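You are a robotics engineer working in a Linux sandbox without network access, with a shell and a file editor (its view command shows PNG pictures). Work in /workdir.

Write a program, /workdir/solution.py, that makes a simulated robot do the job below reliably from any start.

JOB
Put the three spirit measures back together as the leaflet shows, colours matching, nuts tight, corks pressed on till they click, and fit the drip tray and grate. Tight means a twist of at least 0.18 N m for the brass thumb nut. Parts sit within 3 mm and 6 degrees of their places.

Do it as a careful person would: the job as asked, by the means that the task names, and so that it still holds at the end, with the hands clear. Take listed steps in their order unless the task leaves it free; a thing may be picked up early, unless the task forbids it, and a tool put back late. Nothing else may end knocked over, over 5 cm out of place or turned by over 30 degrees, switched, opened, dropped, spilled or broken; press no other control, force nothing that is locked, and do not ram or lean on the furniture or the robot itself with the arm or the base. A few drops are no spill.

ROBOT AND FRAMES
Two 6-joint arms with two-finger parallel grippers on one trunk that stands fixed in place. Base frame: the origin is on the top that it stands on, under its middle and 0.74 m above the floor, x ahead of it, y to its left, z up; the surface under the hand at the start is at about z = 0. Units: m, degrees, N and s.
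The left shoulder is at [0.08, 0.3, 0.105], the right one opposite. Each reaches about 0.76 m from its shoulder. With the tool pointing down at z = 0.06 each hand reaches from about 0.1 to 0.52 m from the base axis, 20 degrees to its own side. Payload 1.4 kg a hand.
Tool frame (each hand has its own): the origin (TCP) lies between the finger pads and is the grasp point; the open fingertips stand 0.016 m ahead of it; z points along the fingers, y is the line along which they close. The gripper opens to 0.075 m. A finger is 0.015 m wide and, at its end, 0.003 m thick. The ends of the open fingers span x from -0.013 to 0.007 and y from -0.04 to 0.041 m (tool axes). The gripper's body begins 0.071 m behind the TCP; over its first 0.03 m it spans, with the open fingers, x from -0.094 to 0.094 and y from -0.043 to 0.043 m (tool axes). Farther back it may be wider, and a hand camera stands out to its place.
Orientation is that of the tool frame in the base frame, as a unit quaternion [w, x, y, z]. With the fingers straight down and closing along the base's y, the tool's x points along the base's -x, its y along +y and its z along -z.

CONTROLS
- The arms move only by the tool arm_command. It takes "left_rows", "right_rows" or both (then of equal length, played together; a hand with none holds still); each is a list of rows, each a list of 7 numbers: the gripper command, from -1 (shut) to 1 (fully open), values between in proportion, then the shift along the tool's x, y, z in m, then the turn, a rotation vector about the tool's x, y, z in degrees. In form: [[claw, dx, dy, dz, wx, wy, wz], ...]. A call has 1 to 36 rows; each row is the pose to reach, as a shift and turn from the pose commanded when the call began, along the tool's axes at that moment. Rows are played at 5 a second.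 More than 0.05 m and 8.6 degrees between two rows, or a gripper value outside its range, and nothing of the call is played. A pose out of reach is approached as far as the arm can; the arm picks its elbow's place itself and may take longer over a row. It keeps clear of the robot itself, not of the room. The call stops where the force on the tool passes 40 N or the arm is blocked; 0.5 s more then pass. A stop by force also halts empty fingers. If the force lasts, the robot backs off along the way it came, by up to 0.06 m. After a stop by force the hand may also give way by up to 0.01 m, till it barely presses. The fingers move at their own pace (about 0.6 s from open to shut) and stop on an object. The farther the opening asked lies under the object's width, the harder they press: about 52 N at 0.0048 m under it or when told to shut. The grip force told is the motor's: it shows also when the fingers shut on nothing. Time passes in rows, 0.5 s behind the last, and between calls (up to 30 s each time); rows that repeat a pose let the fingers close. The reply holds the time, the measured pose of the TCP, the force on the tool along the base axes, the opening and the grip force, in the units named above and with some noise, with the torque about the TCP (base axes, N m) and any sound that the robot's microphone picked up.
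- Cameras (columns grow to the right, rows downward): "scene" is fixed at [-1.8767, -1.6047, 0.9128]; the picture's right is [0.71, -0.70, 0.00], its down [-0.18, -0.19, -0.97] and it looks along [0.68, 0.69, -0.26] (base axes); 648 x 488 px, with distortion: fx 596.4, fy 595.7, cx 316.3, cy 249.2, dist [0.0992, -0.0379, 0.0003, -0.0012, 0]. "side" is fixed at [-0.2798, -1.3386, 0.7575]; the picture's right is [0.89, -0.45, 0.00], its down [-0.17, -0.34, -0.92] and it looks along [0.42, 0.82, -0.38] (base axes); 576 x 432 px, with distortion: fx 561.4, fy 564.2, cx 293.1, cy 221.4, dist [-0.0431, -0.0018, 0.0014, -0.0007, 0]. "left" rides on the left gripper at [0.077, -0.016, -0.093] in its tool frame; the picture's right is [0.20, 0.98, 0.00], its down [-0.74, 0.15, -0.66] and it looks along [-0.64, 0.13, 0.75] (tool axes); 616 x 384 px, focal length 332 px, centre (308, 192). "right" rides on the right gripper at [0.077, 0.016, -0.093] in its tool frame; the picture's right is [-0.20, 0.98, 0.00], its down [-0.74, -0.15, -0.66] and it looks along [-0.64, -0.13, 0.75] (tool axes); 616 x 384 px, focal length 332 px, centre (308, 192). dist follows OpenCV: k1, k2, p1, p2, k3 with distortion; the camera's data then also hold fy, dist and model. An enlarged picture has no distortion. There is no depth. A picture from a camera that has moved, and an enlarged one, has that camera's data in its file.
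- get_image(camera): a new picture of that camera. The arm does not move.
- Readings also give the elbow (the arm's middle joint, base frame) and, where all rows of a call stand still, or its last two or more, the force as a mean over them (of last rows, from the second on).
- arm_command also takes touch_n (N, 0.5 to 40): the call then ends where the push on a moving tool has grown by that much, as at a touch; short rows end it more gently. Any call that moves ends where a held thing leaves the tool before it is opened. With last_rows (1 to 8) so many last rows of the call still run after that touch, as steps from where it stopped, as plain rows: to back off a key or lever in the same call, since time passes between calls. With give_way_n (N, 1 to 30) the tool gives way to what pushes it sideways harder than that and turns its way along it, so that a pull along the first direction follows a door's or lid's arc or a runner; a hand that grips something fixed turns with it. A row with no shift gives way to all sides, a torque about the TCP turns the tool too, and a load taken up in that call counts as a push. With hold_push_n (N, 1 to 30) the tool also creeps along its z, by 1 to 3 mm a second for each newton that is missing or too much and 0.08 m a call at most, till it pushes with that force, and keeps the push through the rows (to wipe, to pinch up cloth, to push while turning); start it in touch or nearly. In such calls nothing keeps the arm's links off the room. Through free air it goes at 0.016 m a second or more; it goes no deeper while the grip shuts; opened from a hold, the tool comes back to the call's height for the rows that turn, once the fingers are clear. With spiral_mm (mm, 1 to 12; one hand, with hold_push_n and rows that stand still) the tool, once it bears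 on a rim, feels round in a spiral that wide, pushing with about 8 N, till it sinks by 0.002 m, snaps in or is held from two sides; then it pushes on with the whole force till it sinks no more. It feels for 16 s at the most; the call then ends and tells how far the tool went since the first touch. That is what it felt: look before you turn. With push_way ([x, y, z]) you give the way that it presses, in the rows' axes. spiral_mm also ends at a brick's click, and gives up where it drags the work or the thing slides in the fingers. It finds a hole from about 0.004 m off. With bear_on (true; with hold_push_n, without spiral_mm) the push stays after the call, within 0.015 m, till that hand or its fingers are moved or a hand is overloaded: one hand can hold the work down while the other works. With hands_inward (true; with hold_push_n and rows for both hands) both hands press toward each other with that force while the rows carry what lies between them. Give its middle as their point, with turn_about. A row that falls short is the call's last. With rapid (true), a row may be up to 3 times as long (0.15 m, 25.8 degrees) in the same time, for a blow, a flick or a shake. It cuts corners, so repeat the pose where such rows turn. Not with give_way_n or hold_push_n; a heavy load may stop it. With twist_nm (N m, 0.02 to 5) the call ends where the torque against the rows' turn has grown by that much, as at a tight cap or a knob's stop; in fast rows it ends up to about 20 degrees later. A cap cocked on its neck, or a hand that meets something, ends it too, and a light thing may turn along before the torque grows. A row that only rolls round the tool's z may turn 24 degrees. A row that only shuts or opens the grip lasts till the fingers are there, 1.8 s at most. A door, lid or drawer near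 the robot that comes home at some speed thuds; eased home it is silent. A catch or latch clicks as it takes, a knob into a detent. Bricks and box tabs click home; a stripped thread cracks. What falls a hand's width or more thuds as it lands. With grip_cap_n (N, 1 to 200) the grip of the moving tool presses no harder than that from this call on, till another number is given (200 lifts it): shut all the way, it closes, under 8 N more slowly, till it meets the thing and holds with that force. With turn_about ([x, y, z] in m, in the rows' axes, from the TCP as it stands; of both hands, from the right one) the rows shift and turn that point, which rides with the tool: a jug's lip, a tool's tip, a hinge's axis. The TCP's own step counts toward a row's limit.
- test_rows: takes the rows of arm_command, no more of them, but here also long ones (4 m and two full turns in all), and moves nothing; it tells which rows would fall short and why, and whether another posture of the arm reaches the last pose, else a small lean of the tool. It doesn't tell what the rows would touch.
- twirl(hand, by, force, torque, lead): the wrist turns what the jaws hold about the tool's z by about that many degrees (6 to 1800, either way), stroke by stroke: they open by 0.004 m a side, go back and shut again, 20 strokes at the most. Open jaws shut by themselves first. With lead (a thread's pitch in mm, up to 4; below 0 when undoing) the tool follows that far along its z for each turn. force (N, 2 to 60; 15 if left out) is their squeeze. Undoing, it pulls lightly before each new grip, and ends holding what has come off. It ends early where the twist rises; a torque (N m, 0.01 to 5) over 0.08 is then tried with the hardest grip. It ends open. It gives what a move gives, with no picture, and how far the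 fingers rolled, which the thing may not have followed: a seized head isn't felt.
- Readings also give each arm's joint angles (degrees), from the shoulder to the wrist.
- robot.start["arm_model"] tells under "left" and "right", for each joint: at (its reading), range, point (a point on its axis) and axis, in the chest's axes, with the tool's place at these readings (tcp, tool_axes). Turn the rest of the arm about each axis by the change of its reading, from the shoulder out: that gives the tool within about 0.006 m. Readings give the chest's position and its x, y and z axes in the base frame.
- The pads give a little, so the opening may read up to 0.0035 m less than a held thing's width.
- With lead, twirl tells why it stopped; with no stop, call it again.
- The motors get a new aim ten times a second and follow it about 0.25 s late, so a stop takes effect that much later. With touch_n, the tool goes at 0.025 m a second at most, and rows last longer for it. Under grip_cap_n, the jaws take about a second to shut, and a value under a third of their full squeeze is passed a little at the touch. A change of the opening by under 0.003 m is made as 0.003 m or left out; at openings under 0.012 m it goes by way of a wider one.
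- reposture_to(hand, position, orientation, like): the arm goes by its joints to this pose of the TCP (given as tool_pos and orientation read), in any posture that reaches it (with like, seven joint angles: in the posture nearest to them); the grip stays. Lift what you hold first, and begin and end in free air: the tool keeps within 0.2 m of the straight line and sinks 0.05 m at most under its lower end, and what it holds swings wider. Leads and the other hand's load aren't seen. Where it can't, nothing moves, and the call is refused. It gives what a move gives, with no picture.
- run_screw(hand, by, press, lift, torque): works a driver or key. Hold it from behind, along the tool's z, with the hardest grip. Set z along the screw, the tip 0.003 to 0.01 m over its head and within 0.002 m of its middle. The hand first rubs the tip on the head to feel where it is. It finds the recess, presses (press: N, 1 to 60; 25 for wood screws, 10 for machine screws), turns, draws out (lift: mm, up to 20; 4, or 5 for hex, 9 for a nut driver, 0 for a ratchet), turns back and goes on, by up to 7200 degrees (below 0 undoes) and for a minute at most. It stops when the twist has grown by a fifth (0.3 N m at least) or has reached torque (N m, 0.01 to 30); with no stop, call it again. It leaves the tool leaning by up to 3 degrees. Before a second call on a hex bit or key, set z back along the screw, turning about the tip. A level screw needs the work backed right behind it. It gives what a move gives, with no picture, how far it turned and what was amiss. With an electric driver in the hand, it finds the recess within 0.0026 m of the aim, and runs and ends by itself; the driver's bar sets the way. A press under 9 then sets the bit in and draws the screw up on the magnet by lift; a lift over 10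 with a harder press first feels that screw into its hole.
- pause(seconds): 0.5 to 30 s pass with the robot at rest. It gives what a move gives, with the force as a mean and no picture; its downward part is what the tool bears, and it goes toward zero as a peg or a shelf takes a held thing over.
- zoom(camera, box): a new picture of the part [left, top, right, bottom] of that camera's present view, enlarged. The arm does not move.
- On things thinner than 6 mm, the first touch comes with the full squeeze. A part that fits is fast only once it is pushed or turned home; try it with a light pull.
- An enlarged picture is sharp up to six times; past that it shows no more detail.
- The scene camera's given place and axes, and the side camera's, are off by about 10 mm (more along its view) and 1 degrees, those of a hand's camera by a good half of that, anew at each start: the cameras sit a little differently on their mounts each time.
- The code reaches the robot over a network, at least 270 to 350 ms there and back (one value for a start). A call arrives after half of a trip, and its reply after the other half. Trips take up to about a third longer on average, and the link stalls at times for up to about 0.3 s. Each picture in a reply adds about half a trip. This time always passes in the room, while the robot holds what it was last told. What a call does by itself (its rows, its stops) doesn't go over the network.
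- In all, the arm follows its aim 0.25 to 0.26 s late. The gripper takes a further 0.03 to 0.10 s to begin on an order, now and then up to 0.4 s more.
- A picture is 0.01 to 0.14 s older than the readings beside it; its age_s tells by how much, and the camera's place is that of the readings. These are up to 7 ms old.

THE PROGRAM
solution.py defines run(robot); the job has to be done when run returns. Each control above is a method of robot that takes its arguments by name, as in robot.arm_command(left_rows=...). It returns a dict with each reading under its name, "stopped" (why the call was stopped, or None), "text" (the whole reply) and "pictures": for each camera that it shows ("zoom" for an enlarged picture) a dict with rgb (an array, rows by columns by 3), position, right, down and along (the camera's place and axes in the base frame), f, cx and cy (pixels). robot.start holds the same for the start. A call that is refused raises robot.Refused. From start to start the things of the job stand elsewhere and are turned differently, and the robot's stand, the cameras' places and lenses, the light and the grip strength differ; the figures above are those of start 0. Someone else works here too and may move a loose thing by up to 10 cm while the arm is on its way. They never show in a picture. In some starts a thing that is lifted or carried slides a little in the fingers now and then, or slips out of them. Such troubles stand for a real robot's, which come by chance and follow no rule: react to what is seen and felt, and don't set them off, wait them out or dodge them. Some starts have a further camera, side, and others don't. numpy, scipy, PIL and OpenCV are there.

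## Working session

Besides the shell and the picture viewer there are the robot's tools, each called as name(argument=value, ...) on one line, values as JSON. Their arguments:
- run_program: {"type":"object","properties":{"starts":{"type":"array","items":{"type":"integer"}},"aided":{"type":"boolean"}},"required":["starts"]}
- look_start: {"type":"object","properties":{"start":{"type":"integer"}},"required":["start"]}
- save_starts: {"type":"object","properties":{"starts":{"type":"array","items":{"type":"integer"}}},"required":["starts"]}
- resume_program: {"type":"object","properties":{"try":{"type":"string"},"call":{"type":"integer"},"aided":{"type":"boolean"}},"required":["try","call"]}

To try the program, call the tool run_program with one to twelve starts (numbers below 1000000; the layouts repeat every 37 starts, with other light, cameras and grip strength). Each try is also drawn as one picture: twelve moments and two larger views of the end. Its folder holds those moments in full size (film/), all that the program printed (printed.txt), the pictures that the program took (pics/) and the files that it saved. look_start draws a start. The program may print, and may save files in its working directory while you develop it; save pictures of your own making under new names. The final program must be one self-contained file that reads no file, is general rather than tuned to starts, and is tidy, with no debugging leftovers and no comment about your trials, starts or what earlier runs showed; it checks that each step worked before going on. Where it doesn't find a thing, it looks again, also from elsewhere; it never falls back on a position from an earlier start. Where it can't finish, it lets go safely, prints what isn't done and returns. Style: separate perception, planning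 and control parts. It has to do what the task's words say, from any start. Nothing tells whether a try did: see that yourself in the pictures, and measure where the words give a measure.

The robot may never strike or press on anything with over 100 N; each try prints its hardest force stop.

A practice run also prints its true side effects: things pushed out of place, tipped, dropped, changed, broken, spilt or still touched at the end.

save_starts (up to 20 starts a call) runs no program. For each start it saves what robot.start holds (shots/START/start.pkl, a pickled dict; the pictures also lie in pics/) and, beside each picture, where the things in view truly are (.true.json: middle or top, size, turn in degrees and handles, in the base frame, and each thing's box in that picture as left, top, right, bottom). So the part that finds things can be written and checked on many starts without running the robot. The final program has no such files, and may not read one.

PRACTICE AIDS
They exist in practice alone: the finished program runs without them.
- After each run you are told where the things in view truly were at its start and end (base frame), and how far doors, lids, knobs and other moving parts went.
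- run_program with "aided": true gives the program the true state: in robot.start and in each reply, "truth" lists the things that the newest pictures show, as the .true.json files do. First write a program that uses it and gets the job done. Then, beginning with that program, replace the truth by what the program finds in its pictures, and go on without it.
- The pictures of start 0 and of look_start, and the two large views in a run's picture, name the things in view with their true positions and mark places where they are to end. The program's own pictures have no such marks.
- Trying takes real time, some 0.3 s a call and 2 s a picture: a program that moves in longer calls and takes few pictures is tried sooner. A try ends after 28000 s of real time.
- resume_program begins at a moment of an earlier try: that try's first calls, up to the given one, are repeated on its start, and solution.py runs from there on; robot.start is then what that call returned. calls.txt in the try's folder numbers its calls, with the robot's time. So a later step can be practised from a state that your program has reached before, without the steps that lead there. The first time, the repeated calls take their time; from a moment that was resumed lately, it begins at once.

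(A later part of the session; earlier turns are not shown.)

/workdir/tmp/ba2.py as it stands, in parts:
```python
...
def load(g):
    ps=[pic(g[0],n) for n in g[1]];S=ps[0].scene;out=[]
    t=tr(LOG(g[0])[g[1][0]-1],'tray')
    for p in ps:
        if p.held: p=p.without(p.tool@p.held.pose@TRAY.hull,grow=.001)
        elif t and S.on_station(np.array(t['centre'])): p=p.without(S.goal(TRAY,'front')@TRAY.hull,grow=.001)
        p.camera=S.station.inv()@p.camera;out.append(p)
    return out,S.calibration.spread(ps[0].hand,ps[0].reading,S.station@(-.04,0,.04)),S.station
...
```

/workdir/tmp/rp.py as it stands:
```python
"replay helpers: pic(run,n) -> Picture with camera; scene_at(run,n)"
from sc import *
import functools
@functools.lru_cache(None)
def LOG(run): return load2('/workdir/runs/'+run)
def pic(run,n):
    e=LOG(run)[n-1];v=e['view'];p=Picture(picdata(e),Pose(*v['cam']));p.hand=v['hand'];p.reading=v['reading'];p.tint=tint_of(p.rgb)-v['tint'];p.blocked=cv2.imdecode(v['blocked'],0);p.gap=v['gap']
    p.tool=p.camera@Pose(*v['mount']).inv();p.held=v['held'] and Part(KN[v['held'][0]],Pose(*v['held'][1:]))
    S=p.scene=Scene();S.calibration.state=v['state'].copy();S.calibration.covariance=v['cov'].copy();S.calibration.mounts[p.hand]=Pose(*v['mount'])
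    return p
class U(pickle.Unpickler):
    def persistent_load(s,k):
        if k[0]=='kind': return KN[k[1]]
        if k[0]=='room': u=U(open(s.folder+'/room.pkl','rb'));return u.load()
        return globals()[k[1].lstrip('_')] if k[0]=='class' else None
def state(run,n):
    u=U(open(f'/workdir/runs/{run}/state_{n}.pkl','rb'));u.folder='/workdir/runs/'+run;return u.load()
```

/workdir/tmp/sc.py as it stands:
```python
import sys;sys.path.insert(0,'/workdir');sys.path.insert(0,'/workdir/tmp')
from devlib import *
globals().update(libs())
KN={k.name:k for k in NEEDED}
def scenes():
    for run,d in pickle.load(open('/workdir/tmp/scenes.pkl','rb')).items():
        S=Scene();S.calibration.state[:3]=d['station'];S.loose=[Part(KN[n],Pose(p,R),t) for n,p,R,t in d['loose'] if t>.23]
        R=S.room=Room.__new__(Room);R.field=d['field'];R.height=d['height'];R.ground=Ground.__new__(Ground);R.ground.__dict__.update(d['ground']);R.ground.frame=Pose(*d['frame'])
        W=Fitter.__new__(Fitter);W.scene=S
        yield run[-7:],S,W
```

```bash
cd /workdir; head -8 runs/035_start29/notes.txt | cut -c1-300; cat > tmp/t1.py <<'E'
from rp import *
d=pickle.load(open('/workdir/runs/035_start29/log.pkl','rb'))
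print({k:v for k,v in d['start'].items() if 'left' in k})
for e in d['log']:
    print(e['name'],{k:(np.round(v,3).tolist() if 'rows' in k else v) for k,v in e['args'].items()});print('  ',e['out']['left_joint angles'],e['out']['left_tool_pos'],e['out']['text'][-200:])
E
cd tmp; python3 t1.py | cut -c1-900
```

```text
   1   # left hand out of reach, approached as far as the arm can: row 4 (row 4: joint 4 at its end (1 is at the shoulder); short by 0.025 m and 5.0 degrees)
{'left_tool_pos': [0.188, 0.6288, 0.1115], 'left_orientation': [-0.003, -0.003, 1.0, 0.005], 'left_contact_force': [0.4, -0.4, -0.5], 'left_wrist_torque': [0.02, -0.01, -0.04], 'left_finger_gap': 0.0749, 'left_grip_force': 0.1, 'left_joint angles': [-62.1, 21.6, 0.0, 81.9, 76.1, 90.5, -61.9], 'left_elbow': [0.115, 0.4038, 0.3502]}
arm_command {'left_rows': [[1.0, 0.001, 0.0, -0.023, 0.576, -1.344, 0.339], [1.0, 0.005, 0.0, -0.046, 0.59, -6.344, 0.313], [1.0, 0.009, 0.001, -0.069, 0.604, -11.344, 0.288], [1.0, 0.013, 0.001, -0.092, 0.617, -16.344, 0.262], [1.0, 0.018, 0.001, -0.12, 0.632, -22.344, 0.23], [1.0, 0.023, 0.002, -0.147, 0.646, -28.343, 0.197], [1.0, 0.028, 0.002, -0.175, 0.658, -34.343, 0.164], [1.0, 0.033, 0.002, -0.202, 0.67, -40.343, 0.13]]}
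   [-67.9, 19.1, 0.0, 69.5, 87.5, 80.3, -67.5] [0.1802, 0.6287, 0.1749] _elbow: [0.187, -0.2989, 0.3461]
left joints allow a turn about the tool's z of: [50.0, -10.0]
chest position: [0.0001, -0.0001, 0.1049]
chest axes: [[1.0, 0.0, 0.0], [0.0, 1.0, 0.0], [0.0, 0.0, 1.0]]
arm_command {'right_rows': [[1.0, 0.008, -0.015, -0.015, 0.089, -2.214, 2.486], [1.0, 0.026, -0.04, -0.042, 0.517, -6.346, 7.126], [1.0, 0.049, -0.062, -0.067, 1.33, -10.636, 11.949], [1.0, 0.077, -0.081, -0.09, 2.588, -15.102, 16.984], [1.0, 0.109, -0.096, -0.11, 4.354, -19.727, 22.218], [1.0, 0.143, -0.105, -0.126, 6.596, -24.293, 27.414], [1.0, 0.177, -0.107, -0.138, 9.297, -28.732, 32.503], [1.0, 0.203, -0.106, -0.144, 11.787, -32.177, 36.483], [1.0, 0.215, -0.104, -0.146, 13.14, -33.858, 38.439]]}
   [-67.9, 19.1, 0.0, 69.5, 87.5, 80.3, -67.5] [0.1802, 0.6286, 0.1749] _elbow: [-0.04, -0.2139, 0.321]
right joints allow a turn about the tool's z of: [90.0, -90.0]
chest position: [0.0001, -0.0001, 0.1049]
chest axes: [[1.0, 0.0, 0.0], [0.0, 1.0, 0.0], [0.0, 0.0, 1.0]]
arm_command {'left_rows': [[1.0, -0.008, -0.015, -0.012, -1.849, -0.316, -2.32], [1.0, -0.019, -0.044, -0.032, -5.195, -1.493, -6.726], [1.0, -0.027, -0.076, -0.051, -8.422, -3.514, -11.419], [1.0, -0.032, -0.11, -0.067, -11.369, -6.458, -16.433], [1.0, -0.033, -0.142, -0.079, -13.702, -10.13, -21.478], [1.0, -0.03, -0.172, -0.088, -15.28, -14.312, -26.427], [1.0, -0.025, -0.2, -0.094, -16.07, -18.846, -31.265], [1.0, -0.02, -0.219, -0.098, -16.128, -22.632, -35.05], [1.0, -0.017, -0.228, -0.099, -15.968, -24.555, -36.914]]}
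   [-40.0, -35.6, 0.0, 94.7, 84.4, 89.8, -0.3] [0.1775, 0.3986, 0.2777] t_elbow: [-0.04, -0.2139, 0.321]
left joints allow a turn about the tool's z of: [80.0, -80.0]
chest position: [0.0001, -0.0001, 0.1049]
chest axes: [[1.0, 0.0, 0.0], [0.0, 1.0, 0.0], [0.0, 0.0, 1.0]]
```

```bash
cd /workdir; cat src/e9.py; ls runs/026_start0 runs/025_start0; grep -c test_rows runs/026_start0/calls.txt; head -c 1500 runs/026_start0/printed.txt
```

```text
import pickle
def note(*a): pass
def run(robot):
    cal=Calibration();arm=Arm(robot,'right',cal);Scout.rise(arm)
    rng=np.random.default_rng(1);out=[]
    for base in ((-40,-45,40,60,0,0),(-40,-40,25,75,0,0)):
        q0=np.radians(base);arm.follow([q0]);arm.fix_command();q0=inverse('right',arm.commanded.p,arm.commanded.R)
        for i in range(170):
            q1=np.radians([-40,rng.uniform(-45,30),rng.uniform(55,79),rng.uniform(55,87),rng.uniform(-60,60),rng.uniform(-115,115)])
            qs=np.linspace(q0,q1,37)[1:];P=[arm.commanded.inv()@forward('right',q) for q in qs]
            try: t=robot.test_rows(right_rows=[[.6,*map(float,p.p),*map(float,np.degrees(turn_of(p.R)))] for p in P])
            except robot.Refused as e: t={'text':'REFUSED '+str(e)}
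            out.append((qs,t['text']))
    pickle.dump(out,open('out.pkl','wb'));print(out[0][1][:400],out[1][1][:400])
runs/025_start0:
calls.txt
film
film.png
pics
printed.txt
solution.py

runs/026_start0:
calls.txt
film
film.png
out.pkl
pics
printed.txt
solution.py
340
right hand would fall short: row 4, 5, 6, 7, 8, 9, 10, 11, 12, 13, 14, 15, 16, 17, 18, 19, 20, 21, 22, 23, 24, 25, 26, 27, 28, 29, 30, 31, 32, 33, 34, 35, 36 (row 4: the arm would meet the robot's body; short by 0.003 m and 1.0 degrees; no clear posture reaches the last pose from here) right hand would fall short: row 5, 6, 7, 8, 9, 10, 11, 12, 13, 14, 15, 16, 17, 18, 19, 20, 21, 22, 23, 24, 25, 26, 27, 28, 29, 30, 31, 32, 33, 34, 35, 36 (row 5: the arm would meet the robot's body; short by 0.009 m and 4.0 degrees; no clear posture reaches the last pose from here)
```

```bash
cd /workdir; for s in 20 21 24 25 26 27 28 30; do echo "== $s"; grep "loose" runs/035_start$s/notes.txt | head -1 | cut -c1-900; grep "== state" runs/035_start$s/notes.txt | awk '{printf "%s ",$1}'; echo; done
```

```text
== 20
 129    loose grate[ 0.24 -0.24]0.82 ring[0.36 0.39]0.77 ring[0.38 0.29]0.75 green head[ 0.09 -0.07]0.74 yellow head[0.09 0.07]0.73 tray[0.6  0.34]0.72 nut[0.19 0.23]0.71 ring[0.48 0.23]0.71 float[0.47 0.38]0.69 nut[-0.1 -0. ]0.68 nut[0.46 0.03]0.67 cork[0.04 0.13]0.65 float[0.5  0.08]0.65 red head[-0.   -0.16]0.63 cork[0.15 0.02]0.60 cork[ 0.34 -0.11]0.56 float[0.38 0.  ]0.93 red tube[0.61 0.2 ]0.72 green tube[0.65 0.14]0.69 yellow tube[0.74 0.16]0.63
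129 161 219 266 301 338 376 424 469 517 582 626 670 852 984 
== 21
  65    loose nut[ 0.19 -0.17]0.95 cork[ 0.1 -0.1]0.76 cork[ 0.34 -0.31]0.60 cork[ 0.38 -0.38]0.48 ring[0.14 0.22]0.97 float[0.33 0.15]0.91 float[0.55 0.16]0.96 grate[ 0.37 -0.53]0.83 ring[0.24 0.23]0.77 float[0.32 0.27]0.76 yellow head[ 0.2  -0.39]0.74 green head[ 0.47 -0.25]0.73 nut[ 0.27 -0.44]0.72 nut[ 0.09 -0.41]0.71 red head[ 0.42 -0.14]0.70 ring[0.48 0.09]0.70 red tube[0.56 0.03]0.74 green tube[0.14 0.08]0.66 yellow tube[ 0.17 -0.05]0.61
65 97 129 197 232 264 301 341 377 420 487 529 572 745 
== 24
  67    loose nut[ 0.41 -0.42]0.95 ring[ 0.5  -0.25]0.93 cork[ 0.33 -0.44]0.86 float[0.28 0.01]0.92 float[ 0.42 -0.11]0.95 tray[0.56 0.02]0.68 red head[ 0.24 -0.51]0.78 ring[0.27 0.21]0.77 grate[ 0.32 -0.75]0.76 float[ 0.2  -0.19]0.76 green head[ 0.16 -0.25]0.75 ring[ 0.22 -0.01]0.74 yellow head[ 0.11 -0.4 ]0.71 nut[ 0.43 -0.31]0.66 cork[ 0.35 -0.62]0.58 cork[ 0.45 -0.58]0.52 red tube[ 0.42 -0.03]0.70 green tube[0.17 0.09]0.67 yellow tube[ 0.4  -0.37]0.58
67 106 141 201 238 274 310 356 401 468 515 582 737 911 1060 1207 1257 1337 1390 1446 
== 25
  65    loose float[ 0.16 -0.14]0.81 float[ 0.04 -0.15]0.76 cork[0.31 0.05]0.71 ring[0.25 0.17]0.91 green head[ 0.46 -0.03]0.89 nut[ 0.58 -0.11]0.65 float[0.03 0.18]0.94 ring[0.16 0.22]0.92 ring[ 0.26 -0.26]0.58 cork[ 0.24 -0.19]0.48 grate[ 0.59 -0.21]0.74 tray[0.31 0.3 ]0.69 nut[ 0.44 -0.27]0.69 yellow head[ 0.6  -0.49]0.62 cork[ 0.41 -0.52]0.59 red head[ 0.65 -0.41]0.53 red tube[0.03 0.1 ]0.73 green tube[0.38 0.07]0.66 yellow tube[0.14 0.03]0.65
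65 98 128 168 218 273 
== 26
  65    loose ring[0.51 0.21]0.93 tray[0.53 0.4 ]0.53 ring[0.35 0.27]0.95 float[0.28 0.27]0.94 float[0.13 0.29]0.93 cork[0.58 0.01]0.46 grate[ 0.43 -0.25]0.82 red head[ 0.27 -0.14]0.76 green head[ 0.34 -0.13]0.75 yellow head[ 0.2  -0.04]0.73 ring[0.43 0.44]0.70 nut[ 0.12 -0.13]0.69 nut[ 0.22 -0.36]0.67 cork[ 0.23 -0.3 ]0.67 nut[ 0.07 -0.13]0.66 float[ 0.48 -0.  ]0.64 cork[ 0.44 -0.06]0.58 red tube[0.22 0.2 ]0.81 green tube[0.45 0.29]0.84 yellow tube[0.26 0.4 ]0.64
65 102 136 175 214 266 
== 27
  65    loose float[0.6  0.32]0.95 ring[0.39 0.43]0.97 ring[0.23 0.36]0.95 float[0.54 0.29]0.92 red head[ 0.12 -0.13]0.82 green head[ 0.24 -0.42]0.80 yellow head[ 0.32 -0.15]0.80 ring[0.2  0.21]0.77 tray[0.56 0.14]0.77 grate[ 0.46 -0.15]0.74 nut[ 0.39 -0.18]0.74 nut[ 0.22 -0.29]0.74 float[0.43 0.15]0.70 cork[ 0.32 -0.27]0.70 cork[ 0.13 -0.01]0.69 cork[ 0.38 -0.33]0.68 nut[0.44 0.01]0.65 grate[ 0.46 -0.16]0.47 red tube[0.3  0.47]0.78 green tube[0.32 0.32]0.62 yellow tube[0.48 0.36]0.72
65 99 471 743 783 828 980 1030 1082 1170 1219 1277 1325 
== 28
  65    loose float[0.43 0.1 ]0.96 ring[0.25 0.13]0.90 tray[0.57 0.25]0.59 float[0.31 0.25]0.94 ring[0.31 0.34]0.92 green head[ 0.18 -0.07]0.78 red head[ 0.1  -0.44]0.77 grate[ 0.44 -0.2 ]0.77 ring[0.19 0.02]0.76 float[0.07 0.05]0.76 yellow head[ 0.35 -0.41]0.73 cork[ 0.19 -0.15]0.72 nut[ 0.1  -0.18]0.69 nut[ 0.22 -0.29]0.69 nut[ 0.5  -0.25]0.68 cork[ 0.37 -0.25]0.66 cork[ 0.39 -0.52]0.66 red tube[0.23 0.26]0.81 green tube[0.4  0.16]0.76 yellow tube[ 0.41 -0.01]0.61
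65 101 150 230 264 300 336 377 419 
== 30
  71    loose ring[0.23 0.43]0.91 ring[0.03 0.16]0.94 nut[ 0.08 -0.03]0.93 float[0.17 0.18]0.95 tray[0.4  0.28]0.53 ring[0.38 0.07]0.92 yellow head[ 0.1  -0.11]0.90 red head[ 0.27 -0.28]0.89 grate[ 0.34 -0.37]0.70 green head[ 0.36 -0.12]0.77 float[0.26 0.13]0.76 float[ 0.3  -0.05]0.72 cork[-0.03 -0.15]0.71 nut[-0.03 -0.32]0.70 cork[ 0.31 -0.2 ]0.70 cork[ 0.13 -0.27]0.67 nut[ 0.01 -0.44]0.62 ring[0.25 0.46]0.48 red tube[0.49 0.14]0.83 green tube[0.1  0.12]0.83 yellow tube[0.26 0.36]0.74
71 109 144 177 208 244 306 353 398 443 485 528 575 771 909 
```

```bash
cd /workdir; f(){ echo "== $1"; awk -v a=$2 -v b=$3 '$1>=a && $1<=b' runs/035_start$1/notes.txt | grep -v "  station\|  twist\|turned\|  gap\|  push" | cut -c1-170 | head -$4; }; f 27 99 200 45; f 27 1325 1420 42
```

```text
== 27
  99 check ring red [0.6 1.2 0.2] [-0.6 -0.1  1.2] 0.72
  99 == state ring red t=194 cpu=44
 103 inspect ring -> ring [0.388 0.429 0.008] [0. 0. 1.] 0.71
 103 move ring left cost 2.54 lean -25.0 None
 106 take ring left [ 0.4 -1.2 -3.6] 0.8
 112 gripped 0.0429 6.1 [0.2 0.7 2.8]
 114   held ring [3.6 0.1 1.3] [-0.1 -4.1 -0.1] 0.81 300 gap 0.0429
 114 bring 1.0
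 117   held ring [0.033 0.017 0.152] [ 0.016 -0.439  0.046] 0.79 297 gap 0.0429
 121   held ring [ 0.531 -0.077 -0.747] [-0.2 -1.9 -0.4] 0.7 291 gap 0.0429
 128 enter 16.4 [-0.7  1.6 -2.6] [0.364 0.216 0.21 ]
 129   down 2.0 at 11.6 [0.4 2. ] [-3.2  1.7  6.2]
 131   stirred 11.9 [0.5 1.7] [-3.3 -1.8  7.1]
 133   stirred 11.7 [0.3 1.6] [-1.7  0.1  7. ]
 135   stirred 11.5 [0.4 1.5] [-2.5  0.1  7.5]
 137   stirred 11.5 [0.6 1.8] [-2.4 -2.3  8.3]
 139   held ring [ 1.2 -0.  -6.3] [ -0.2 -13.3   1.4] 0.75 264 gap 0.0424
 146 enter 16.4 [0.873 0.713 0.571] [ 0.706 -0.325  0.174]
 147   down 5.0 at 18.2 [1.4 1.4] [-3.  -0.2  6.8]
 149   stirred 17.9 [2.1 1.9] [-1.6  0.9  7.3]
 151   stirred 18.3 [1.8 1.2] [-3.1 -1.6  6.9]
 153   stirred 18.0 [1.5 1.5] [-3.4  0.3  6.3]
 155   stirred 17.9 [1.8 1.1] [-1.3  0.4  7.2]
 156 watch 11.5
 159   held ring [ 0.5  0.2 -1.7] [ -0.1 -24.6  -0.5] 0.64 300 gap 0.0424
 161   aside [  4.4  -0.5 -10.5] [ 1.1  2.8 -0.9] 0.35 True
 164 enter 16.4 [-4.5 -2.6 17.6] [ 0.7 -2.9 -1.2]
 165   down 22.4 at 40.2 [-5.1 -3.2] [-9.3 -1.1  9.5]
 167   stirred 41.5 [-2.9 -0.4] [-4.5  5.4  8.1]
 169   stirred 41.3 [-2.3 -1.7] [-5.8  2.1  8.4]
 171   stirred 41.5 [-2.8  1.7] [-5.8  2.5  8.5]
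 173   stirred 42.2 [-1.9  0.2] [-4.1  6.1  8.5]
 175   held ring [ 0.102 -0.036 -0.204] [ 0.03  -0.123  0.328] 0.66 301 gap 0.0424
 177   aside [  7.1  -0.1 -12.3] [3.1 2.3 0.1] 0.32 True
 180 enter 16.4 [-0.7 -0.4 20.7] [ 0.8 -3.6 -0.4]
 181   down 25.5 at 43.3 [-1.4 -0.2] [-4.9  0.5  8. ]
 183   stirred 40.6 [-1.9  0.2] [-5.1  5.2  8. ]
 185   stirred 40.5 [-2.2 -2.4] [-3.2  0.9  6.2]
 187   stirred 41.3 [-1.7  0.5] [-5.3  2.   7.4]
 189   stirred 42.1 [-1.3 -0.1] [-4.4  0.8  7. ]
 190 TROUBLE the ring does not go down into its place
 195 check ring green [0.2 3.9 0.6] [-0.1 -0.2  3.9] 0.26
 196 view left 0.6 0.4
 199 check ring green [ 9.3 21.4 22.7] [-5.3 -6.4 21.7] 0.69
 199 view left -0.6 1.8
== 27
1325 check yellow head yellow [0.736 0.115 0.7  ] [0.815 0.246 0.116] 0.73
1325 == state yellow head yellow t=2457 cpu=154
1329 inspect nut -> nut [ 0.392 -0.176  0.007] [0. 0. 1.] 0.68
1329 move nut left cost 0.6 lean 35.0 None
1333 take nut left [-7.8 -6.2  9.9] 0.68
1340 gripped 0.0244 21.0 [ 0.8 -2.8 -1.8]
1342   held nut [ 2.8 -0.1 -1.2] [ 0.2 -2.1 -0.6] 0.74 156 gap 0.0242
1342 bring 0.3
1344   held nut [ 0.518 -0.128 -0.703] [ 0.105 -0.273 -0.374] 0.81 152 gap 0.0242
1347   held nut [ 0.083 -0.01  -0.094] [ 0.053  0.496 -0.151] 0.75 153 gap 0.0242
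1353 enter 35.3 [-0.308 -0.341 -0.041] [-0.161  0.096 -0.065]
1354   down 23.3 at 34.8 [ 0.057 -0.394] [-0.6  0.3  6.9]
1356   stirred 15.7 [-0.871  0.634] [ 2.8 -1.3  1.4]
1357   down 8.0 at 7.8 [-2.2  0.6] [0.3 0.4 5.5]
1361 check nut red [1.8 7.8 0.8] [-1.5  0.8  7.8] 0.68
1361 strokes left 142.5 35.0 28 28
1418   # left hand out of reach, approached as far as the arm can: row 1 (row 1: joint 4 at its end (1 is at the shoulder); short by 0.005 m and 2.0 degrees)
1418 TROUBLE the left arm was held up: out of reach
1419   # left hand out of reach, approached as far as the arm can: row 1 (row 1: joint 4 at its end (1 is at the shoulder); short by 0.027 m and 7.0 degrees)
1419 TROUBLE the left arm was held up: out of reach
1420   # left hand out of reach, approached as far as the arm can: row 1 (row 1: joint 4 at its end (1 is at the shoulder); short by 0.025 m and 7.0 degrees)
1420 TROUBLE the left arm was held up: out of reach
```

```bash
cd /workdir; f(){ echo "== $1"; awk -v a=$2 -v b=$3 '$1>=a && $1<=b' runs/035_start$1/notes.txt | grep -v "  station\|stirred\|view\|  push" | cut -c1-130 | head -$4; }; f 27 200 743 200 | grep "TROUBLE\|retake\|move\|enter\|down\|==\|seated\|gripped" | head -70;  f 27 1361 1418 60 | tail -32; grep "  station" runs/035_start27/notes.txt | awk '$1>60 && $1<140' | cut -c1-130
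```

```text
== 27
 201 retake ring left 1.67 -35.0
 209 gripped 0.0434 7.5 [-1.1  1.8 -1.2]
 220 enter 16.4 [-0.6 -0.1 -2.2] [ 0.231  0.72  -0.02 ]
 221   down 2.3 at 15.9 [-1.9 -0. ] [-0.2 -2.4  5.8]
 234 enter 16.4 [0.032 0.216 0.924] [ 0.121 -0.196 -0.112]
 235   down 5.3 at 19.8 [0.698 0.677] [-3.  -3.5  9.5]
 252 enter 16.4 [ 0.8 -0.2  3.4] [-0.006 -0.729  0.075]
 253   down 7.8 at 24.5 [ 0.671 -0.556] [-2.2 -1.3  9.9]
 270 enter 16.4 [-3.2 -5.9 17.1] [ 0.1 -1.8 -1.5]
 271   down 21.7 at 40.0 [-2.9 -5.8] [-5.8 -4.3  7.1]
 280 TROUBLE the ring does not go down into its place
 291 retake ring right 1.97 -35.0
 300 gripped 0.0081 7.0 [1.  7.9 3.7]
 300 TROUBLE the fingers did not close on the ring
 308 retake ring left 3.0 -50.0
 319 gripped 0.0421 7.2 [-0.9  1.5  5.1]
 329 enter 16.4 [-0.411 -0.012  0.055] [ 0.192  0.    -0.14 ]
 330   down 4.5 at 10.7 [0.4 4.8] [-2.1  0.6  5.9]
 339   down 2.0 at 8.1 [-1.3  3.2] [-4.3  1.1  5.6]
 356 enter 16.4 [ 0.932  0.78  -0.053] [ 0.565 -0.221  0.063]
 357   down 4.3 at 11.4 [-0.2  3.1] [-1.4  0.4  5.5]
 358 TROUBLE the left arm was held up: stopped in row 8 (left hand): the held thing left the tool; the commanded pose is now the m
 370 retake ring right 3.32 55.0
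 382 gripped 0.0424 6.3 [ 0.829 -0.125 -0.905]
 392 enter 16.4 [-0.372 -0.339 -0.524] [ 0.108 -0.029 -0.027]
 393   down 3.9 at 9.0 [3.8 0.5] [-0.7 -0.5  4.3]
 396   down 2.0 at 5.8 [ 0.8 -2.1] [-3.3 -2.2  5.2]
 400 seated [ 3.3 14.2 10.1] [ 0.9 -3.2 14.3]
 409 enter 16.4 [0.3 0.5 1.3] [ 0.31  -0.207 -0.156]
 410   down 5.7 at 16.4 [5.4 0. ] [-1.8 -3.2  5.2]
 415   down 2.0 at 8.0 [ 1.4 -2. ] [-3.7 -4.4  6. ]
 435 enter 16.4 [0.7 1.4 2.4] [ 0.312 -0.307 -0.155]
 436   down 6.9 at 13.2 [3.3 1.8] [-0.8  0.8  3.3]
 452 enter 16.4 [-0.232 -0.189  0.894] [ 0.137 -0.096  0.007]
 453   down 5.3 at 8.9 [2.3 2.8] [-0.2  0.5  4. ]
 458   down 2.0 at 8.4 [1.  1.2] [-1.1 -2.9  3.8]
 466 TROUBLE the ring does not go down into its place
 471 == state ring green t=950 cpu=75
 475 move ring left cost 3.14 lean -30.0 None
 480 TROUBLE the left arm was held up: stopped in row 1 (left hand): the force on the tool passed its limit at 44 N (the readings 
 485 move ring left cost 2.93 lean -30.0 None
 498 gripped 0.0421 6.4 [ 2.8 -5.8  3.8]
 505   down 77.7 at 74.3 [1.3 0.6] [ 1.4 -1.7  1.2]
 506   down 76.4 at 72.6 [ 1.7 -0.5] [-0.7  1.5  0.2]
 515 enter 16.4 [-0.2 -0.5  1.1] [-0.226  0.284  0.036]
 516   down 5.4 at 19.5 [-0.69  -0.886] [-3.6  0.3  7.5]
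 533 enter 16.4 [ 1.1 -1.2  2.3] [ 0.127 -0.59  -0.194]
 534   down 6.8 at 22.1 [ 2.2 -1.5] [-2.9  1.6  6.6]
 554 enter 16.4 [-1.  -2.7 11. ] [-0.2 -2.3 -0.3]
 555   down 15.9 at 34.7 [-2.3 -2.6] [-7.1  0.8  8. ]
 572 enter 16.4 [ 0.2 -1.8 12.5] [-0.5 -1.7 -0.1]
 573   down 17.3 at 36.8 [-0.8 -2.3] [-5.   1.8  7.5]
 582 TROUBLE the ring does not go down into its place
 596 retake ring right 2.2 -50.0
 609 gripped 0.0424 8.3 [ 1.8 -0.5 -2.5]
 618 enter 16.4 [ 0.256  0.303 -0.41 ] [-0.112  0.314  0.096]
 619   down 3.9 at 20.1 [-3.2  0.5] [-4.2 -1.7  7.4]
 636 enter 16.4 [ 0.077  0.647 -0.93 ] [ 0.071  0.302 -0.006]
 637   down 3.4 at 18.6 [-2.   0.8] [-3.3 -3.7  7.6]
 657 enter 16.4 [ 0.7    0.255 -0.968] [ 0.424 -0.069 -0.009]
 658   down 3.4 at 15.7 [-2.6  0.9] [-1.6 -1.7  5.9]
 674 enter 16.4 [0.347 0.339 0.078] [0.015 0.1   0.025]
 675   down 4.5 at 17.0 [-1.8 -0.8] [-3.8 -3.2  7.3]
 684 TROUBLE the ring does not go down into its place
 695 retake ring right 2.23 -50.0
 709 gripped 0.0432 11.0 [-0.2 -1.4 -5.3]
 720 enter 16.4 [-0.9 -0.8 -1.2] [ 0.013  0.301 -0.198]
 721   down 3.2 at 14.2 [ 0.  -1.1] [-3.3 -3.9  7.4]
 735 enter 16.4 [-0.506  0.217  0.803] [-0.1   -0.229  0.032]
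== 27
1361 check nut red [1.8 7.8 0.8] [-1.5  0.8  7.8] 0.68
1361 strokes left 142.5 35.0 28 28
1363   gap [ 8.1 -0.3] 0.73 0.81
1368 turned 0 gap 8.4 twist 0.03 0.026 [-3.9  0.3 -0.5]
1371   gap [ 7.2 -0.3] 0.72 0.82
1376 turned 1 gap 7.5 twist 0.08 0.0247 [-4.7  1.6  0.5]
1382 turned 2 gap 7.0 twist 0.04 0.0242 [-2.1  2.   0.1]
1388 turned 3 gap 6.5 twist 0.03 0.0242 [-2.4  1.3 -0.1]
1394 turned 4 gap 6.0 twist 0.1 0.0242 [-6.2  1.2 -1.7]
1397   gap [ 5.2 -0.3] 0.75 0.83
1402 turned 5 gap 5.5 twist 0.06 0.0242 [-3.5  0.1 -1.2]
1408 turned 6 gap 5.0 twist 0.05 0.0242 [-5.   0.9 -0.7]
1414 turned 7 gap 4.5 twist 0.01 0.0 [-7.3 -0.3 -1.8]
1418   # left hand out of reach, approached as far as the arm can: row 1 (row 1: joint 4 at its end (1 is at the shoulder); short 
1418 TROUBLE the left arm was held up: out of reach
  81   station left doubt [1.9 1.5 2.5] shift [-0.5 -2.  -1.6 -0.1  0.1 -0.4] 0.86 1138
  85   station left doubt [2.  1.3 2.2] shift [ 4.7  1.4 -2.6  0.2 -0.2  0.5] 0.61 334
  95   station left doubt [1.3 0.9 1.3] shift [-0.195 -0.9   -1.     0.025  0.192 -0.011] 0.6 312
  99   station left doubt [1.6 1.1 1.4] shift [ 1.7  1.6 -1.3  0.5 -0.3  0.1] 0.69 207
 118   station left doubt [1.9 2.5 3. ] shift [-1.4 -7.   2.2 -1.4  0.3 -0.2] 0.49 1848
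 122   station left doubt [1.6 2.  2.4] shift [-4.1  1.7 -1.1  0.4  0.2 -0. ] 0.41 1299
```

```bash
cd /workdir; cat devlib.py | head -70; cat src/track.py
```

```text
import json,pickle,glob,sys,os
import numpy as np
from PIL import Image
from mont import mont
np.set_printoptions(precision=4,suppress=True,linewidth=170)
def loadpic(path):
    path=path[:-4] if path.endswith('.png') else path
    d=json.load(open(path+'.json')); d['rgb']=np.array(Image.open(path+'.png').convert('RGB')); return d
def ortho(M):
    U,_,V=np.linalg.svd(M); return U@V
def overlay(pic,items,k=1):
    import cv2
    im=np.clip((pic.rgb/255.)**.7*255,0,255).astype(np.uint8); im=cv2.resize(im,None,fx=k,fy=k,interpolation=cv2.INTER_CUBIC)
    im[cv2.resize(pic.blocked,im.shape[1::-1],interpolation=cv2.INTER_NEAREST)>0,2]+=25
    for n,(shape,pose) in enumerate(items):
        idx,pts,px,nr=pic.view_of(shape,pose)
        for u,v in (px+.5)*k-.5: im[max(0,int(round(v))):int(round(v))+1+(k>1),max(0,int(round(u))):int(round(u))+1+(k>1)]=[(255,0,255),(0,255,255),(255,255,0)][n%3]
    return Image.fromarray(im)
def loadlog(run):
    L=pickle.load(open(run+'/log.pkl','rb'))
    for e in L:
        for k,p in e['pics'].items(): p['file']=f"{run}/c{e['n']:04d}.png"
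    return L
def picdata(e):
    p=dict(list(e['pics'].values())[0]); p['rgb']=np.array(Image.open(p['file']).convert('RGB')); return p
def load2(run):
    run=run if "/" in run else "/workdir/runs/"+run
    "log written by src/log.py; entries get n (1-based) and their picture's file"
    D=pickle.load(open(run+'/log.pkl','rb'));F=sorted((f for f in glob.glob(run+'/pics/*.png') if not os.path.basename(f).startswith('000_')),key=lambda f:int(os.path.basename(f).split('_')[0]))
    last=D['start'];F=F[len(F)-sum(len(e.get('pics',{})) for e in D['log']):] if not D.get('partial') else F;base=D.get('base',0)
    for n,e in enumerate(D['log']):
        e['n']=n+1+base
        for k,p in e.get('pics',{}).items(): p['file']=F.pop(0)
        if 'left_tool_pos' in e.get('out',{}): last=e['out']
        e['last']=last
    return [None]*base+D['log']
def gam(a,g=.7): return Image.fromarray(((np.asarray(a)/255.)**g*255).astype(np.uint8))
def show(run,ns,cols=3,scale=1,g=.7):
    from PIL import ImageDraw
    L=load2(run);ims=[]
    for n in ns:
        im=gam(picdata(L[n-1])['rgb'],g);ImageDraw.Draw(im).text((3,3),f"{n} {L[n-1]['tag']}",fill='yellow');ims.append(im)
    mont(ims,'/workdir/tmp/m.png',cols,scale)
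def libs(names='head geom track things calib find scene coll plan arm look work'):
    ns={'note':lambda *a:None,'keep':lambda *a:None,'truth_of':lambda a:0}
    for f in names.split(): exec(compile(open(f'/workdir/src/{f}.py').read(),f'/workdir/src/{f}.py','exec'),ns)
    return ns


# ---------------------------------------------------------------- perception: fitting shapes to pictures

SLACK = 0.0003              # a solid does not hide what lies this little under its skin
EDGE_CONTRAST = 0.05        # change of log colour per pixel that counts as half an edge


class Shape:
    """Edge samples of a rigid thing, and the solids that may hide them."""

    def __init__(self):
        self.rows = np.zeros((0, 8))    # point, tangent, signed radius of a rounded edge, weight
        self.boxes = []                 # low corner, high corner
        self.posts = []                 # x, y, radius, bottom, top

    def _add(self, points, tangents, radius, weight):
        ones = np.ones((len(points), 1))
        self.rows = np.vstack([self.rows, np.hstack([points, tangents * ones, radius * ones, weight * ones])])

    def line(self, a, b, radius=0.0, step=0.003, weight=1.0, taper=0.0):
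        a, b = np.array(a, float), np.array(b, float)
        n = max(2, round(np.linalg.norm(b - a) / step))
        share = (np.arange(n)[:, None] + 0.5) / n
        for side in (1, -1) if radius else (0,):
            self._add(a + share * (b - a), unit(b - a), side * (radius + taper * share), weight)

    def outline(self, corners, **options):
        for a, b in zip(corners, np.roll(corners, 1, axis=0)):
            self.line(a, b, **options)

    def circle(self, radius, z, x=0.0, y=0.0, step=0.002, weight=1.0):
        t = np.linspace(0, 2 * np.pi, max(12, round(2 * np.pi * radius / step)), endpoint=False)
        self._add(np.c_[x + radius * np.cos(t), y + radius * np.sin(t), z + 0 * t],
                  np.c_[-np.sin(t), np.cos(t), 0 * t], 0.0, weight)

    def cylinder(self, radius, bottom, top, x=0.0, y=0.0, step=0.002, rims=(1, 1), weight=1.0):
        self.line((x, y, bottom), (x, y, top), radius, step, weight)
        for z, rim in zip((bottom, top), rims):
            if rim:
                self.circle(radius, z, x, y, step, weight * rim)
        self.posts.append((x, y, radius, bottom, top))

    def turned(self, profile, rings, step=0.0012):
        """A round body from its outer profile of (radius, z), with rings of (radius, z, weight) that show on it."""
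        for (r0, z0), (r1, z1) in zip(profile, profile[1:]):
            if z1 - z0 > 2 * step:
                self.line((0, 0, z0), (0, 0, z1), r0, step, taper=r1 - r0)
            slices = 1 + int(abs(r1 - r0) / 0.0007) if z1 > z0 else 0
            for a, b in zip(np.arange(slices) / max(slices, 1), np.arange(1, slices + 1) / max(slices, 1)):
                radius = min(r0 + (r1 - r0) * a, r0 + (r1 - r0) * b)
                self.posts.append((0, 0, radius, z0 + (z1 - z0) * a - SLACK * (a > 0), z0 + (z1 - z0) * b + SLACK * (b < 1)))
        for radius, z, weight in rings:
            self.circle(radius, z, step=step, weight=weight)
        return self

    def box(self, low, high, rounding=0.0, step=0.003, weight=1.0):
        ends = np.array([np.add(low, rounding), np.subtract(high, rounding)])
        for axis in range(3):
            if weight and ends[1, axis] - ends[0, axis] > step:
                for i, j in ((0, 0), (0, 1), (1, 0), (1, 1)):
                    a = np.empty(3)
                    a[axis], a[axis - 1], a[axis - 2] = ends[0, axis], ends[i, axis - 1], ends[j, axis - 2]
                    b = a.copy()
                    b[axis] = ends[1, axis]
                    self.line(a, b, rounding, step, weight)
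        self.boxes.append((np.add(low, 0.3 * rounding), np.subtract(high, 0.3 * rounding)))

    def include(self, other, at, weight=1.0):
        rows = other.rows.copy()
        rows[:, :3] += at
        rows[:, 7] *= weight
        self.rows = np.vstack([self.rows, rows[rows[:, 7] > 0]])
        self.boxes += [(low + at, high + at) for low, high in other.boxes]
        self.posts += [(x + at[0], y + at[1], r, z0 + at[2], z1 + at[2]) for x, y, r, z0, z1 in other.posts]

    def edges(self, eye):
        """Where the samples lie as seen from the eye: rounded edges move out to their silhouette."""
        points, tangents, radius = self.rows[:, :3], self.rows[:, 3:6], self.rows[:, 6:7]
        across = np.cross(tangents, points - eye)
        distance = np.linalg.norm(across, axis=1, keepdims=True) + 1e-9
        sine = np.clip(radius / distance, -0.9, 0.9)
        across /= distance
        return points + radius * (across * np.sqrt(1 - sine ** 2) + np.cross(tangents, across) * sine)

    def hides(self, points, eye):
        """Which of the points the solids hide from the eye."""
        ray = eye - points
        ray[np.abs(ray) < 1e-9] = 1e-9
        hidden = np.zeros(len(points), bool)
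        for low, high in self.boxes:
            t0, t1 = (low + SLACK - points) / ray, (high - SLACK - points) / ray
            hidden |= np.minimum(t0, t1).max(1).clip(0) < np.maximum(t0, t1).min(1).clip(None, 1)
        flat = (ray[:, :2] ** 2).sum(1)
        for x, y, radius, bottom, top in self.posts:
            rel = points[:, :2] - (x, y)
            middle = -(rel * ray[:, :2]).sum(1) / flat
            half = np.sqrt(np.maximum(middle ** 2 - ((rel ** 2).sum(1) - (radius - SLACK) ** 2) / flat, 0))
            t0, t1 = (bottom + SLACK - points[:, 2]) / ray[:, 2], (top - SLACK - points[:, 2]) / ray[:, 2]
            hidden |= (np.maximum(middle - half, np.minimum(t0, t1)).clip(0)
                       < np.minimum(middle + half, np.maximum(t0, t1)).clip(None, 1))
        return hidden


class Picture:
    """One picture with its lens; 'camera' is the camera's pose in whichever frame the caller works in."""

    def __init__(self, data, camera):
        self.rgb = np.asarray(data['rgb'])[:, :, :3]
        self.f, self.centre = data['f'], np.array([data['cx'], data['cy']]) - 0.5
        self.size = np.array(self.rgb.shape[1::-1])
        self.camera, self.maps = camera, {}
        self.blocked = np.zeros(self.rgb.shape[:2], np.uint8)
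        self.tone = np.log(cv2.GaussianBlur(self.rgb.astype(np.float32), (0, 0), 0.7) + 20)

    def project(self, points):
        local = self.camera.inv() @ points
        depth = np.maximum(local[..., 2:], 1e-3)
        return self.centre + self.f * local[..., :2] / depth

    def ray(self, pixels):
        xy = (np.asarray(pixels, float) - self.centre) / self.f
        return np.concatenate([xy, np.ones(xy.shape[:-1] + (1,))], axis=-1) @ self.camera.R.T

    def on_level(self, pixels, z):
        ray = self.ray(pixels)
        return self.camera.p + ray * ((z - self.camera.p[2]) / ray[..., 2:])

    def shows(self, pixels, border=3):
        """Which of the pixels lie in the picture and clear of the hand."""
        inside = ((pixels >= border) & (pixels <= self.size - 1 - border)).all(-1)
        u, v = np.clip(pixels, 0, self.size - 1).round().astype(int).T
        return inside & (self.blocked[v, u].T == 0)

    def block(self, points, grow=0.0):
        """Marks the outline of a convex body, given by its corners, as hidden."""
        local = self.camera.inv() @ points
        local = local[local[:, 2] > 0.005]
        if len(local) > 2:
            pixels = np.clip(self.centre + self.f * local[:, :2] / local[:, 2:], -2e4, 2e4)
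            hull = cv2.convexHull(pixels.round().astype(np.int32))
            cv2.fillConvexPoly(self.blocked, hull, 1)
            cv2.polylines(self.blocked, [hull], True, 1, 3 + round(2 * grow * self.f / local[:, 2].mean()))

    def block_balls(self, centres, radii, within):
        """Marks those of the balls as hidden that are nearer than 'within'."""
        for centre, radius in zip(self.camera.inv() @ centres, radii):
            if 0.02 < centre[2] and np.linalg.norm(centre) < within:
                pixel = self.centre + self.f * centre[:2] / centre[2]
                cv2.circle(self.blocked, pixel.round().astype(int).tolist(), int(self.f * (radius + 0.001) / centre[2]), 1, -1)

    def without(self, *bodies, grow=0.0):
        """A copy in which these convex bodies count as hidden as well."""
        picture = copy.copy(self)
        picture.blocked = self.blocked.copy()
        for corners in bodies:
            picture.block(corners, grow)
        return picture

    def sample(self, image, pixels):
        pixels = pixels.astype(np.float32)
        return cv2.remap(image, pixels[..., 0], pixels[..., 1], cv2.INTER_LINEAR, borderMode=cv2.BORDER_REPLICATE)

    def edge_strength(self, pixels, normals, reach):
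        """Contrast across each sample's edge at whole steps from -reach to reach along its normal."""
        steps = np.arange(-reach - 1, reach + 2)[None, :, None]
        line = pixels[:, None] + steps * normals[:, None]
        along = normals[:, None, ::-1] * (1.3, -1.3)
        profile = sum(self.sample(self.tone, line + k * along) for k in (-1, 0, 1)) / 3
        strength = np.linalg.norm(profile[:, 2:] - profile[:, :-2], axis=2) / 2
        return strength * self.shows(line[:, 1:-1].reshape(-1, 2), 1).reshape(strength.shape)

    def edge_maps(self, scale):
        """At that scale, for eight directions, how much each pixel looks like an edge across that direction."""
        if scale not in self.maps:
            tone = cv2.resize(self.tone, None, fx=scale, fy=scale, interpolation=cv2.INTER_AREA)
            gx, gy = cv2.Sobel(tone, -1, 1, 0) / 8, cv2.Sobel(tone, -1, 0, 1) / 8
            xx, xy, yy = (gx * gx).sum(2), (gx * gy).sum(2), (gy * gy).sum(2)
            angles = np.arange(8, dtype=np.float32)[:, None, None] * np.float32(np.pi / 8)
            across = np.sqrt(np.abs(xx * np.cos(angles) ** 2 + xy * np.sin(2 * angles) + yy * np.sin(angles) ** 2))
            strength = np.maximum(across - np.roll(across, 4, axis=0), 0)
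            self.maps[scale] = strength / (strength + EDGE_CONTRAST)
        size = self.maps[scale].shape[:0:-1]
        clear = cv2.resize(self.blocked.astype(np.float32), size, interpolation=cv2.INTER_AREA) == 0
        return [cv2.GaussianBlur(np.where(clear, edges, np.float32(0.15)), (0, 0), 1.0) for edges in self.maps[scale]]

    def view_of(self, shape, pose):
        """The visible edge samples of a shape: indices, points, pixels and unit normals in the picture."""
        eye = pose.inv() @ self.camera.p
        local = shape.edges(eye)
        points = pose @ local
        pixels = self.project(points)
        index = np.flatnonzero(self.shows(pixels) & ((points - self.camera.p) @ self.camera.R[:, 2] > 0.02))
        index = index[~shape.hides(local[index], eye)]
        tangents = unit(self.project(points[index] + 1e-4 * shape.rows[index, 3:6] @ pose.R.T) - pixels[index])
        return index, points[index], pixels[index], tangents[:, ::-1] * (1, -1)


def best_shifts(picture, shape, poses, reach, covariance):
    """The poses, each moved across the view by up to reach (m) to where its edges fit the picture best; the best first.

    Along the line of sight they are put where the covariance of the place makes it likeliest."""
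    shown = picture.view_of(shape, poses[0])[1]
    local = picture.camera.inv() @ (shown.mean(0) if len(shown) else poses[0].p)
    depth = max(0.03, local[2])
    across = np.c_[np.eye(2), -local[:2] / depth] @ picture.camera.R.T
    to_space = covariance @ across.T @ np.linalg.inv(across @ covariance @ across.T)
    span = reach * picture.f / depth
    scale = 0.75 ** max(0, round(np.log(24 / span) / np.log(0.75)))
    k = int(span * scale) + 1
    grid = np.mgrid[-k:k + 1, -k:k + 1].reshape(2, -1).T
    shifts, liking = grid @ to_space.T * depth / picture.f / scale, 1 - 0.1 * (grid ** 2).sum(1) / k ** 2
    steps = (shifts @ picture.camera.R).T[:, :, None].astype(np.float32)
    maps = np.pad(picture.edge_maps(scale), ((0, 0), (1, 1), (1, 1)), constant_values=0.15)
    found = [(0.0, poses[0])]
    for pose in poses:
        index, points, _, normals = picture.view_of(shape, pose)
        if len(index) >= 8:
            x, y, z = (picture.camera.inv() @ points).T[:, None].astype(np.float32) + steps
            zoom = np.float32(scale * picture.f) / z.clip(0.01)
            u, v = ((along * zoom + np.float32((middle + 0.5) * scale + 1)).clip(0, size - 1).astype(np.int32)
                    for along, middle, size in zip((x, y), picture.centre, maps.shape[:0:-1]))
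            bins = np.round(np.arctan2(normals[:, 1], normals[:, 0]) * 8 / np.pi).astype(np.int32) % 8
            weights = shape.rows[index, 7].astype(np.float32)
            score = maps.take((bins * maps.shape[1] + v) * maps.shape[2] + u) @ weights * liking / (weights.sum() + 10)
            found.append((score.max(), pose.shifted(shifts[score.argmax()])))
    return [pose for _, pose in sorted(found, key=lambda pair: -pair[0])]


def match_edges(picture, shape, pose, blur):
    """Pairs each visible sample with the picture's likeliest edge within about 'blur' pixels."""
    index, points, pixels, normals = picture.view_of(shape, pose)
    if not len(index):
        return index, points, pixels, normals, np.zeros(0), np.zeros(0)
    reach = int(2.5 * blur) + 2
    strength = picture.edge_strength(pixels, normals, reach)
    before, here, after = strength[:, :-2], strength[:, 1:-1], strength[:, 2:]
    peak = (here >= before) & (here > after) & (before > 0) & (after > 0)
    offsets = np.arange(1 - reach, reach) + 0.5 * (before - after) / np.minimum(before + after - 2 * here, -1e-6)
    odds = peak * here ** 2 / (here ** 2 + EDGE_CONTRAST ** 2) * np.exp(-0.5 * (np.where(peak, offsets, 0) / blur) ** 2)
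    best = (np.arange(len(index)), odds.argmax(1))
    return index, points, pixels, normals, np.where(odds[best] > 0, offsets[best], 0), odds[best]


class Fit:
    """A fitted pose, what the pictures alone tell about it, and the share of the shape's edges that were found."""

    def __init__(self, pose, pivot, information, support, count):
        self.pose, self.pivot, self.information, self.support, self.count = pose, pivot, information, support, count


def covariance_of(spread):
    spread = np.asarray(spread, float)
    return spread if spread.ndim == 2 else np.diag(spread ** 2)


def fit_shape(pictures, shape, guess, spread, pivot=None, reach=0.003, starts=None, blur=0.0015):
    """Fits a shape's pose to pictures. The guess holds within 'spread' (six deviations or their covariance).

    It first seeks as far as 'reach' round the starts, or round the guess."""
    covariance = covariance_of(spread)
    pose = best_shifts(pictures[0], shape, starts or [guess], reach, covariance[:3, :3])[0]
    if reach > 0.015:
        pose = best_shifts(pictures[0], shape, [pose], reach / 3, covariance[:3, :3])[0]
    return refine(pictures, shape, pose, guess, covariance, guess.p if pivot is None else pivot, blur)


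def seek_shape(pictures, shape, guess, spread, pivot, reach):
    """Like fit_shape, for a shape that fits fairly well in wrong poses too: many poses within the spread compete."""
    covariance = covariance_of(spread)
    nudges = np.random.default_rng(0).multivariate_normal(np.zeros(6), covariance, 60) * np.linspace(0, 1.5, 60)[:, None]
    sight = unit(pivot - pictures[0].camera.p)
    starts = [guess.nudged(np.r_[sight * (x[:3] @ sight), x[3:]], pivot) for x in nudges]
    fits = [refine(pictures, shape, pose, guess, covariance, pivot, 0.0015)
            for pose in best_shifts(pictures[0], shape, starts, reach, covariance[:3, :3])[:8]]
    misses = np.array([fit.pose.offset_from(guess, pivot) for fit in fits])
    unlikely = (misses @ np.linalg.inv(covariance) * misses).sum(1)
    return fits[np.argmax([fit.support for fit in fits] - 0.003 * unlikely)]


def refine(pictures, shape, pose, guess, covariance, pivot, blur):
    """Draws the shape's edges from that pose onto those of the pictures, minding the guess and its covariance."""
    prior = np.linalg.inv(covariance)
    for share in (1, 1, 0.7, 0.5, 0.35, 0.25, 0.15, 0, 0, 0):
        information, pull, found, total, count = np.zeros((6, 6)), np.zeros(6), 0.0, 1e-9, 0
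        for picture in pictures:
            pixel = np.linalg.norm(pose @ shape.rows[:, :3].mean(0) - picture.camera.p) / picture.f
            width = max(share * blur / pixel, 0.00025 / pixel, 1.0)
            index, points, pixels, normals, offsets, odds = match_edges(picture, shape, pose, width)
            local = picture.camera.inv() @ points
            slope = np.c_[normals, -(normals * local[:, :2]).sum(1) / local[:, 2]] * picture.f / local[:, 2:]
            slope = slope @ picture.camera.R.T
            jacobian = np.c_[slope, np.cross(points - pivot, slope)]
            weight = odds * shape.rows[index, 7]
            information += jacobian.T @ (jacobian * weight[:, None]) / (2 * width) ** 2
            pull += jacobian.T @ (weight * offsets) / (2 * width) ** 2
            found, total, count = found + weight.sum(), total + shape.rows[index, 7].sum(), count + len(index)
        step = np.linalg.solve(information + prior, pull - prior @ pose.offset_from(guess, pivot))
        pose = pose.nudged(step, pivot)
    return Fit(pose, pivot, information, found / total, count)
```

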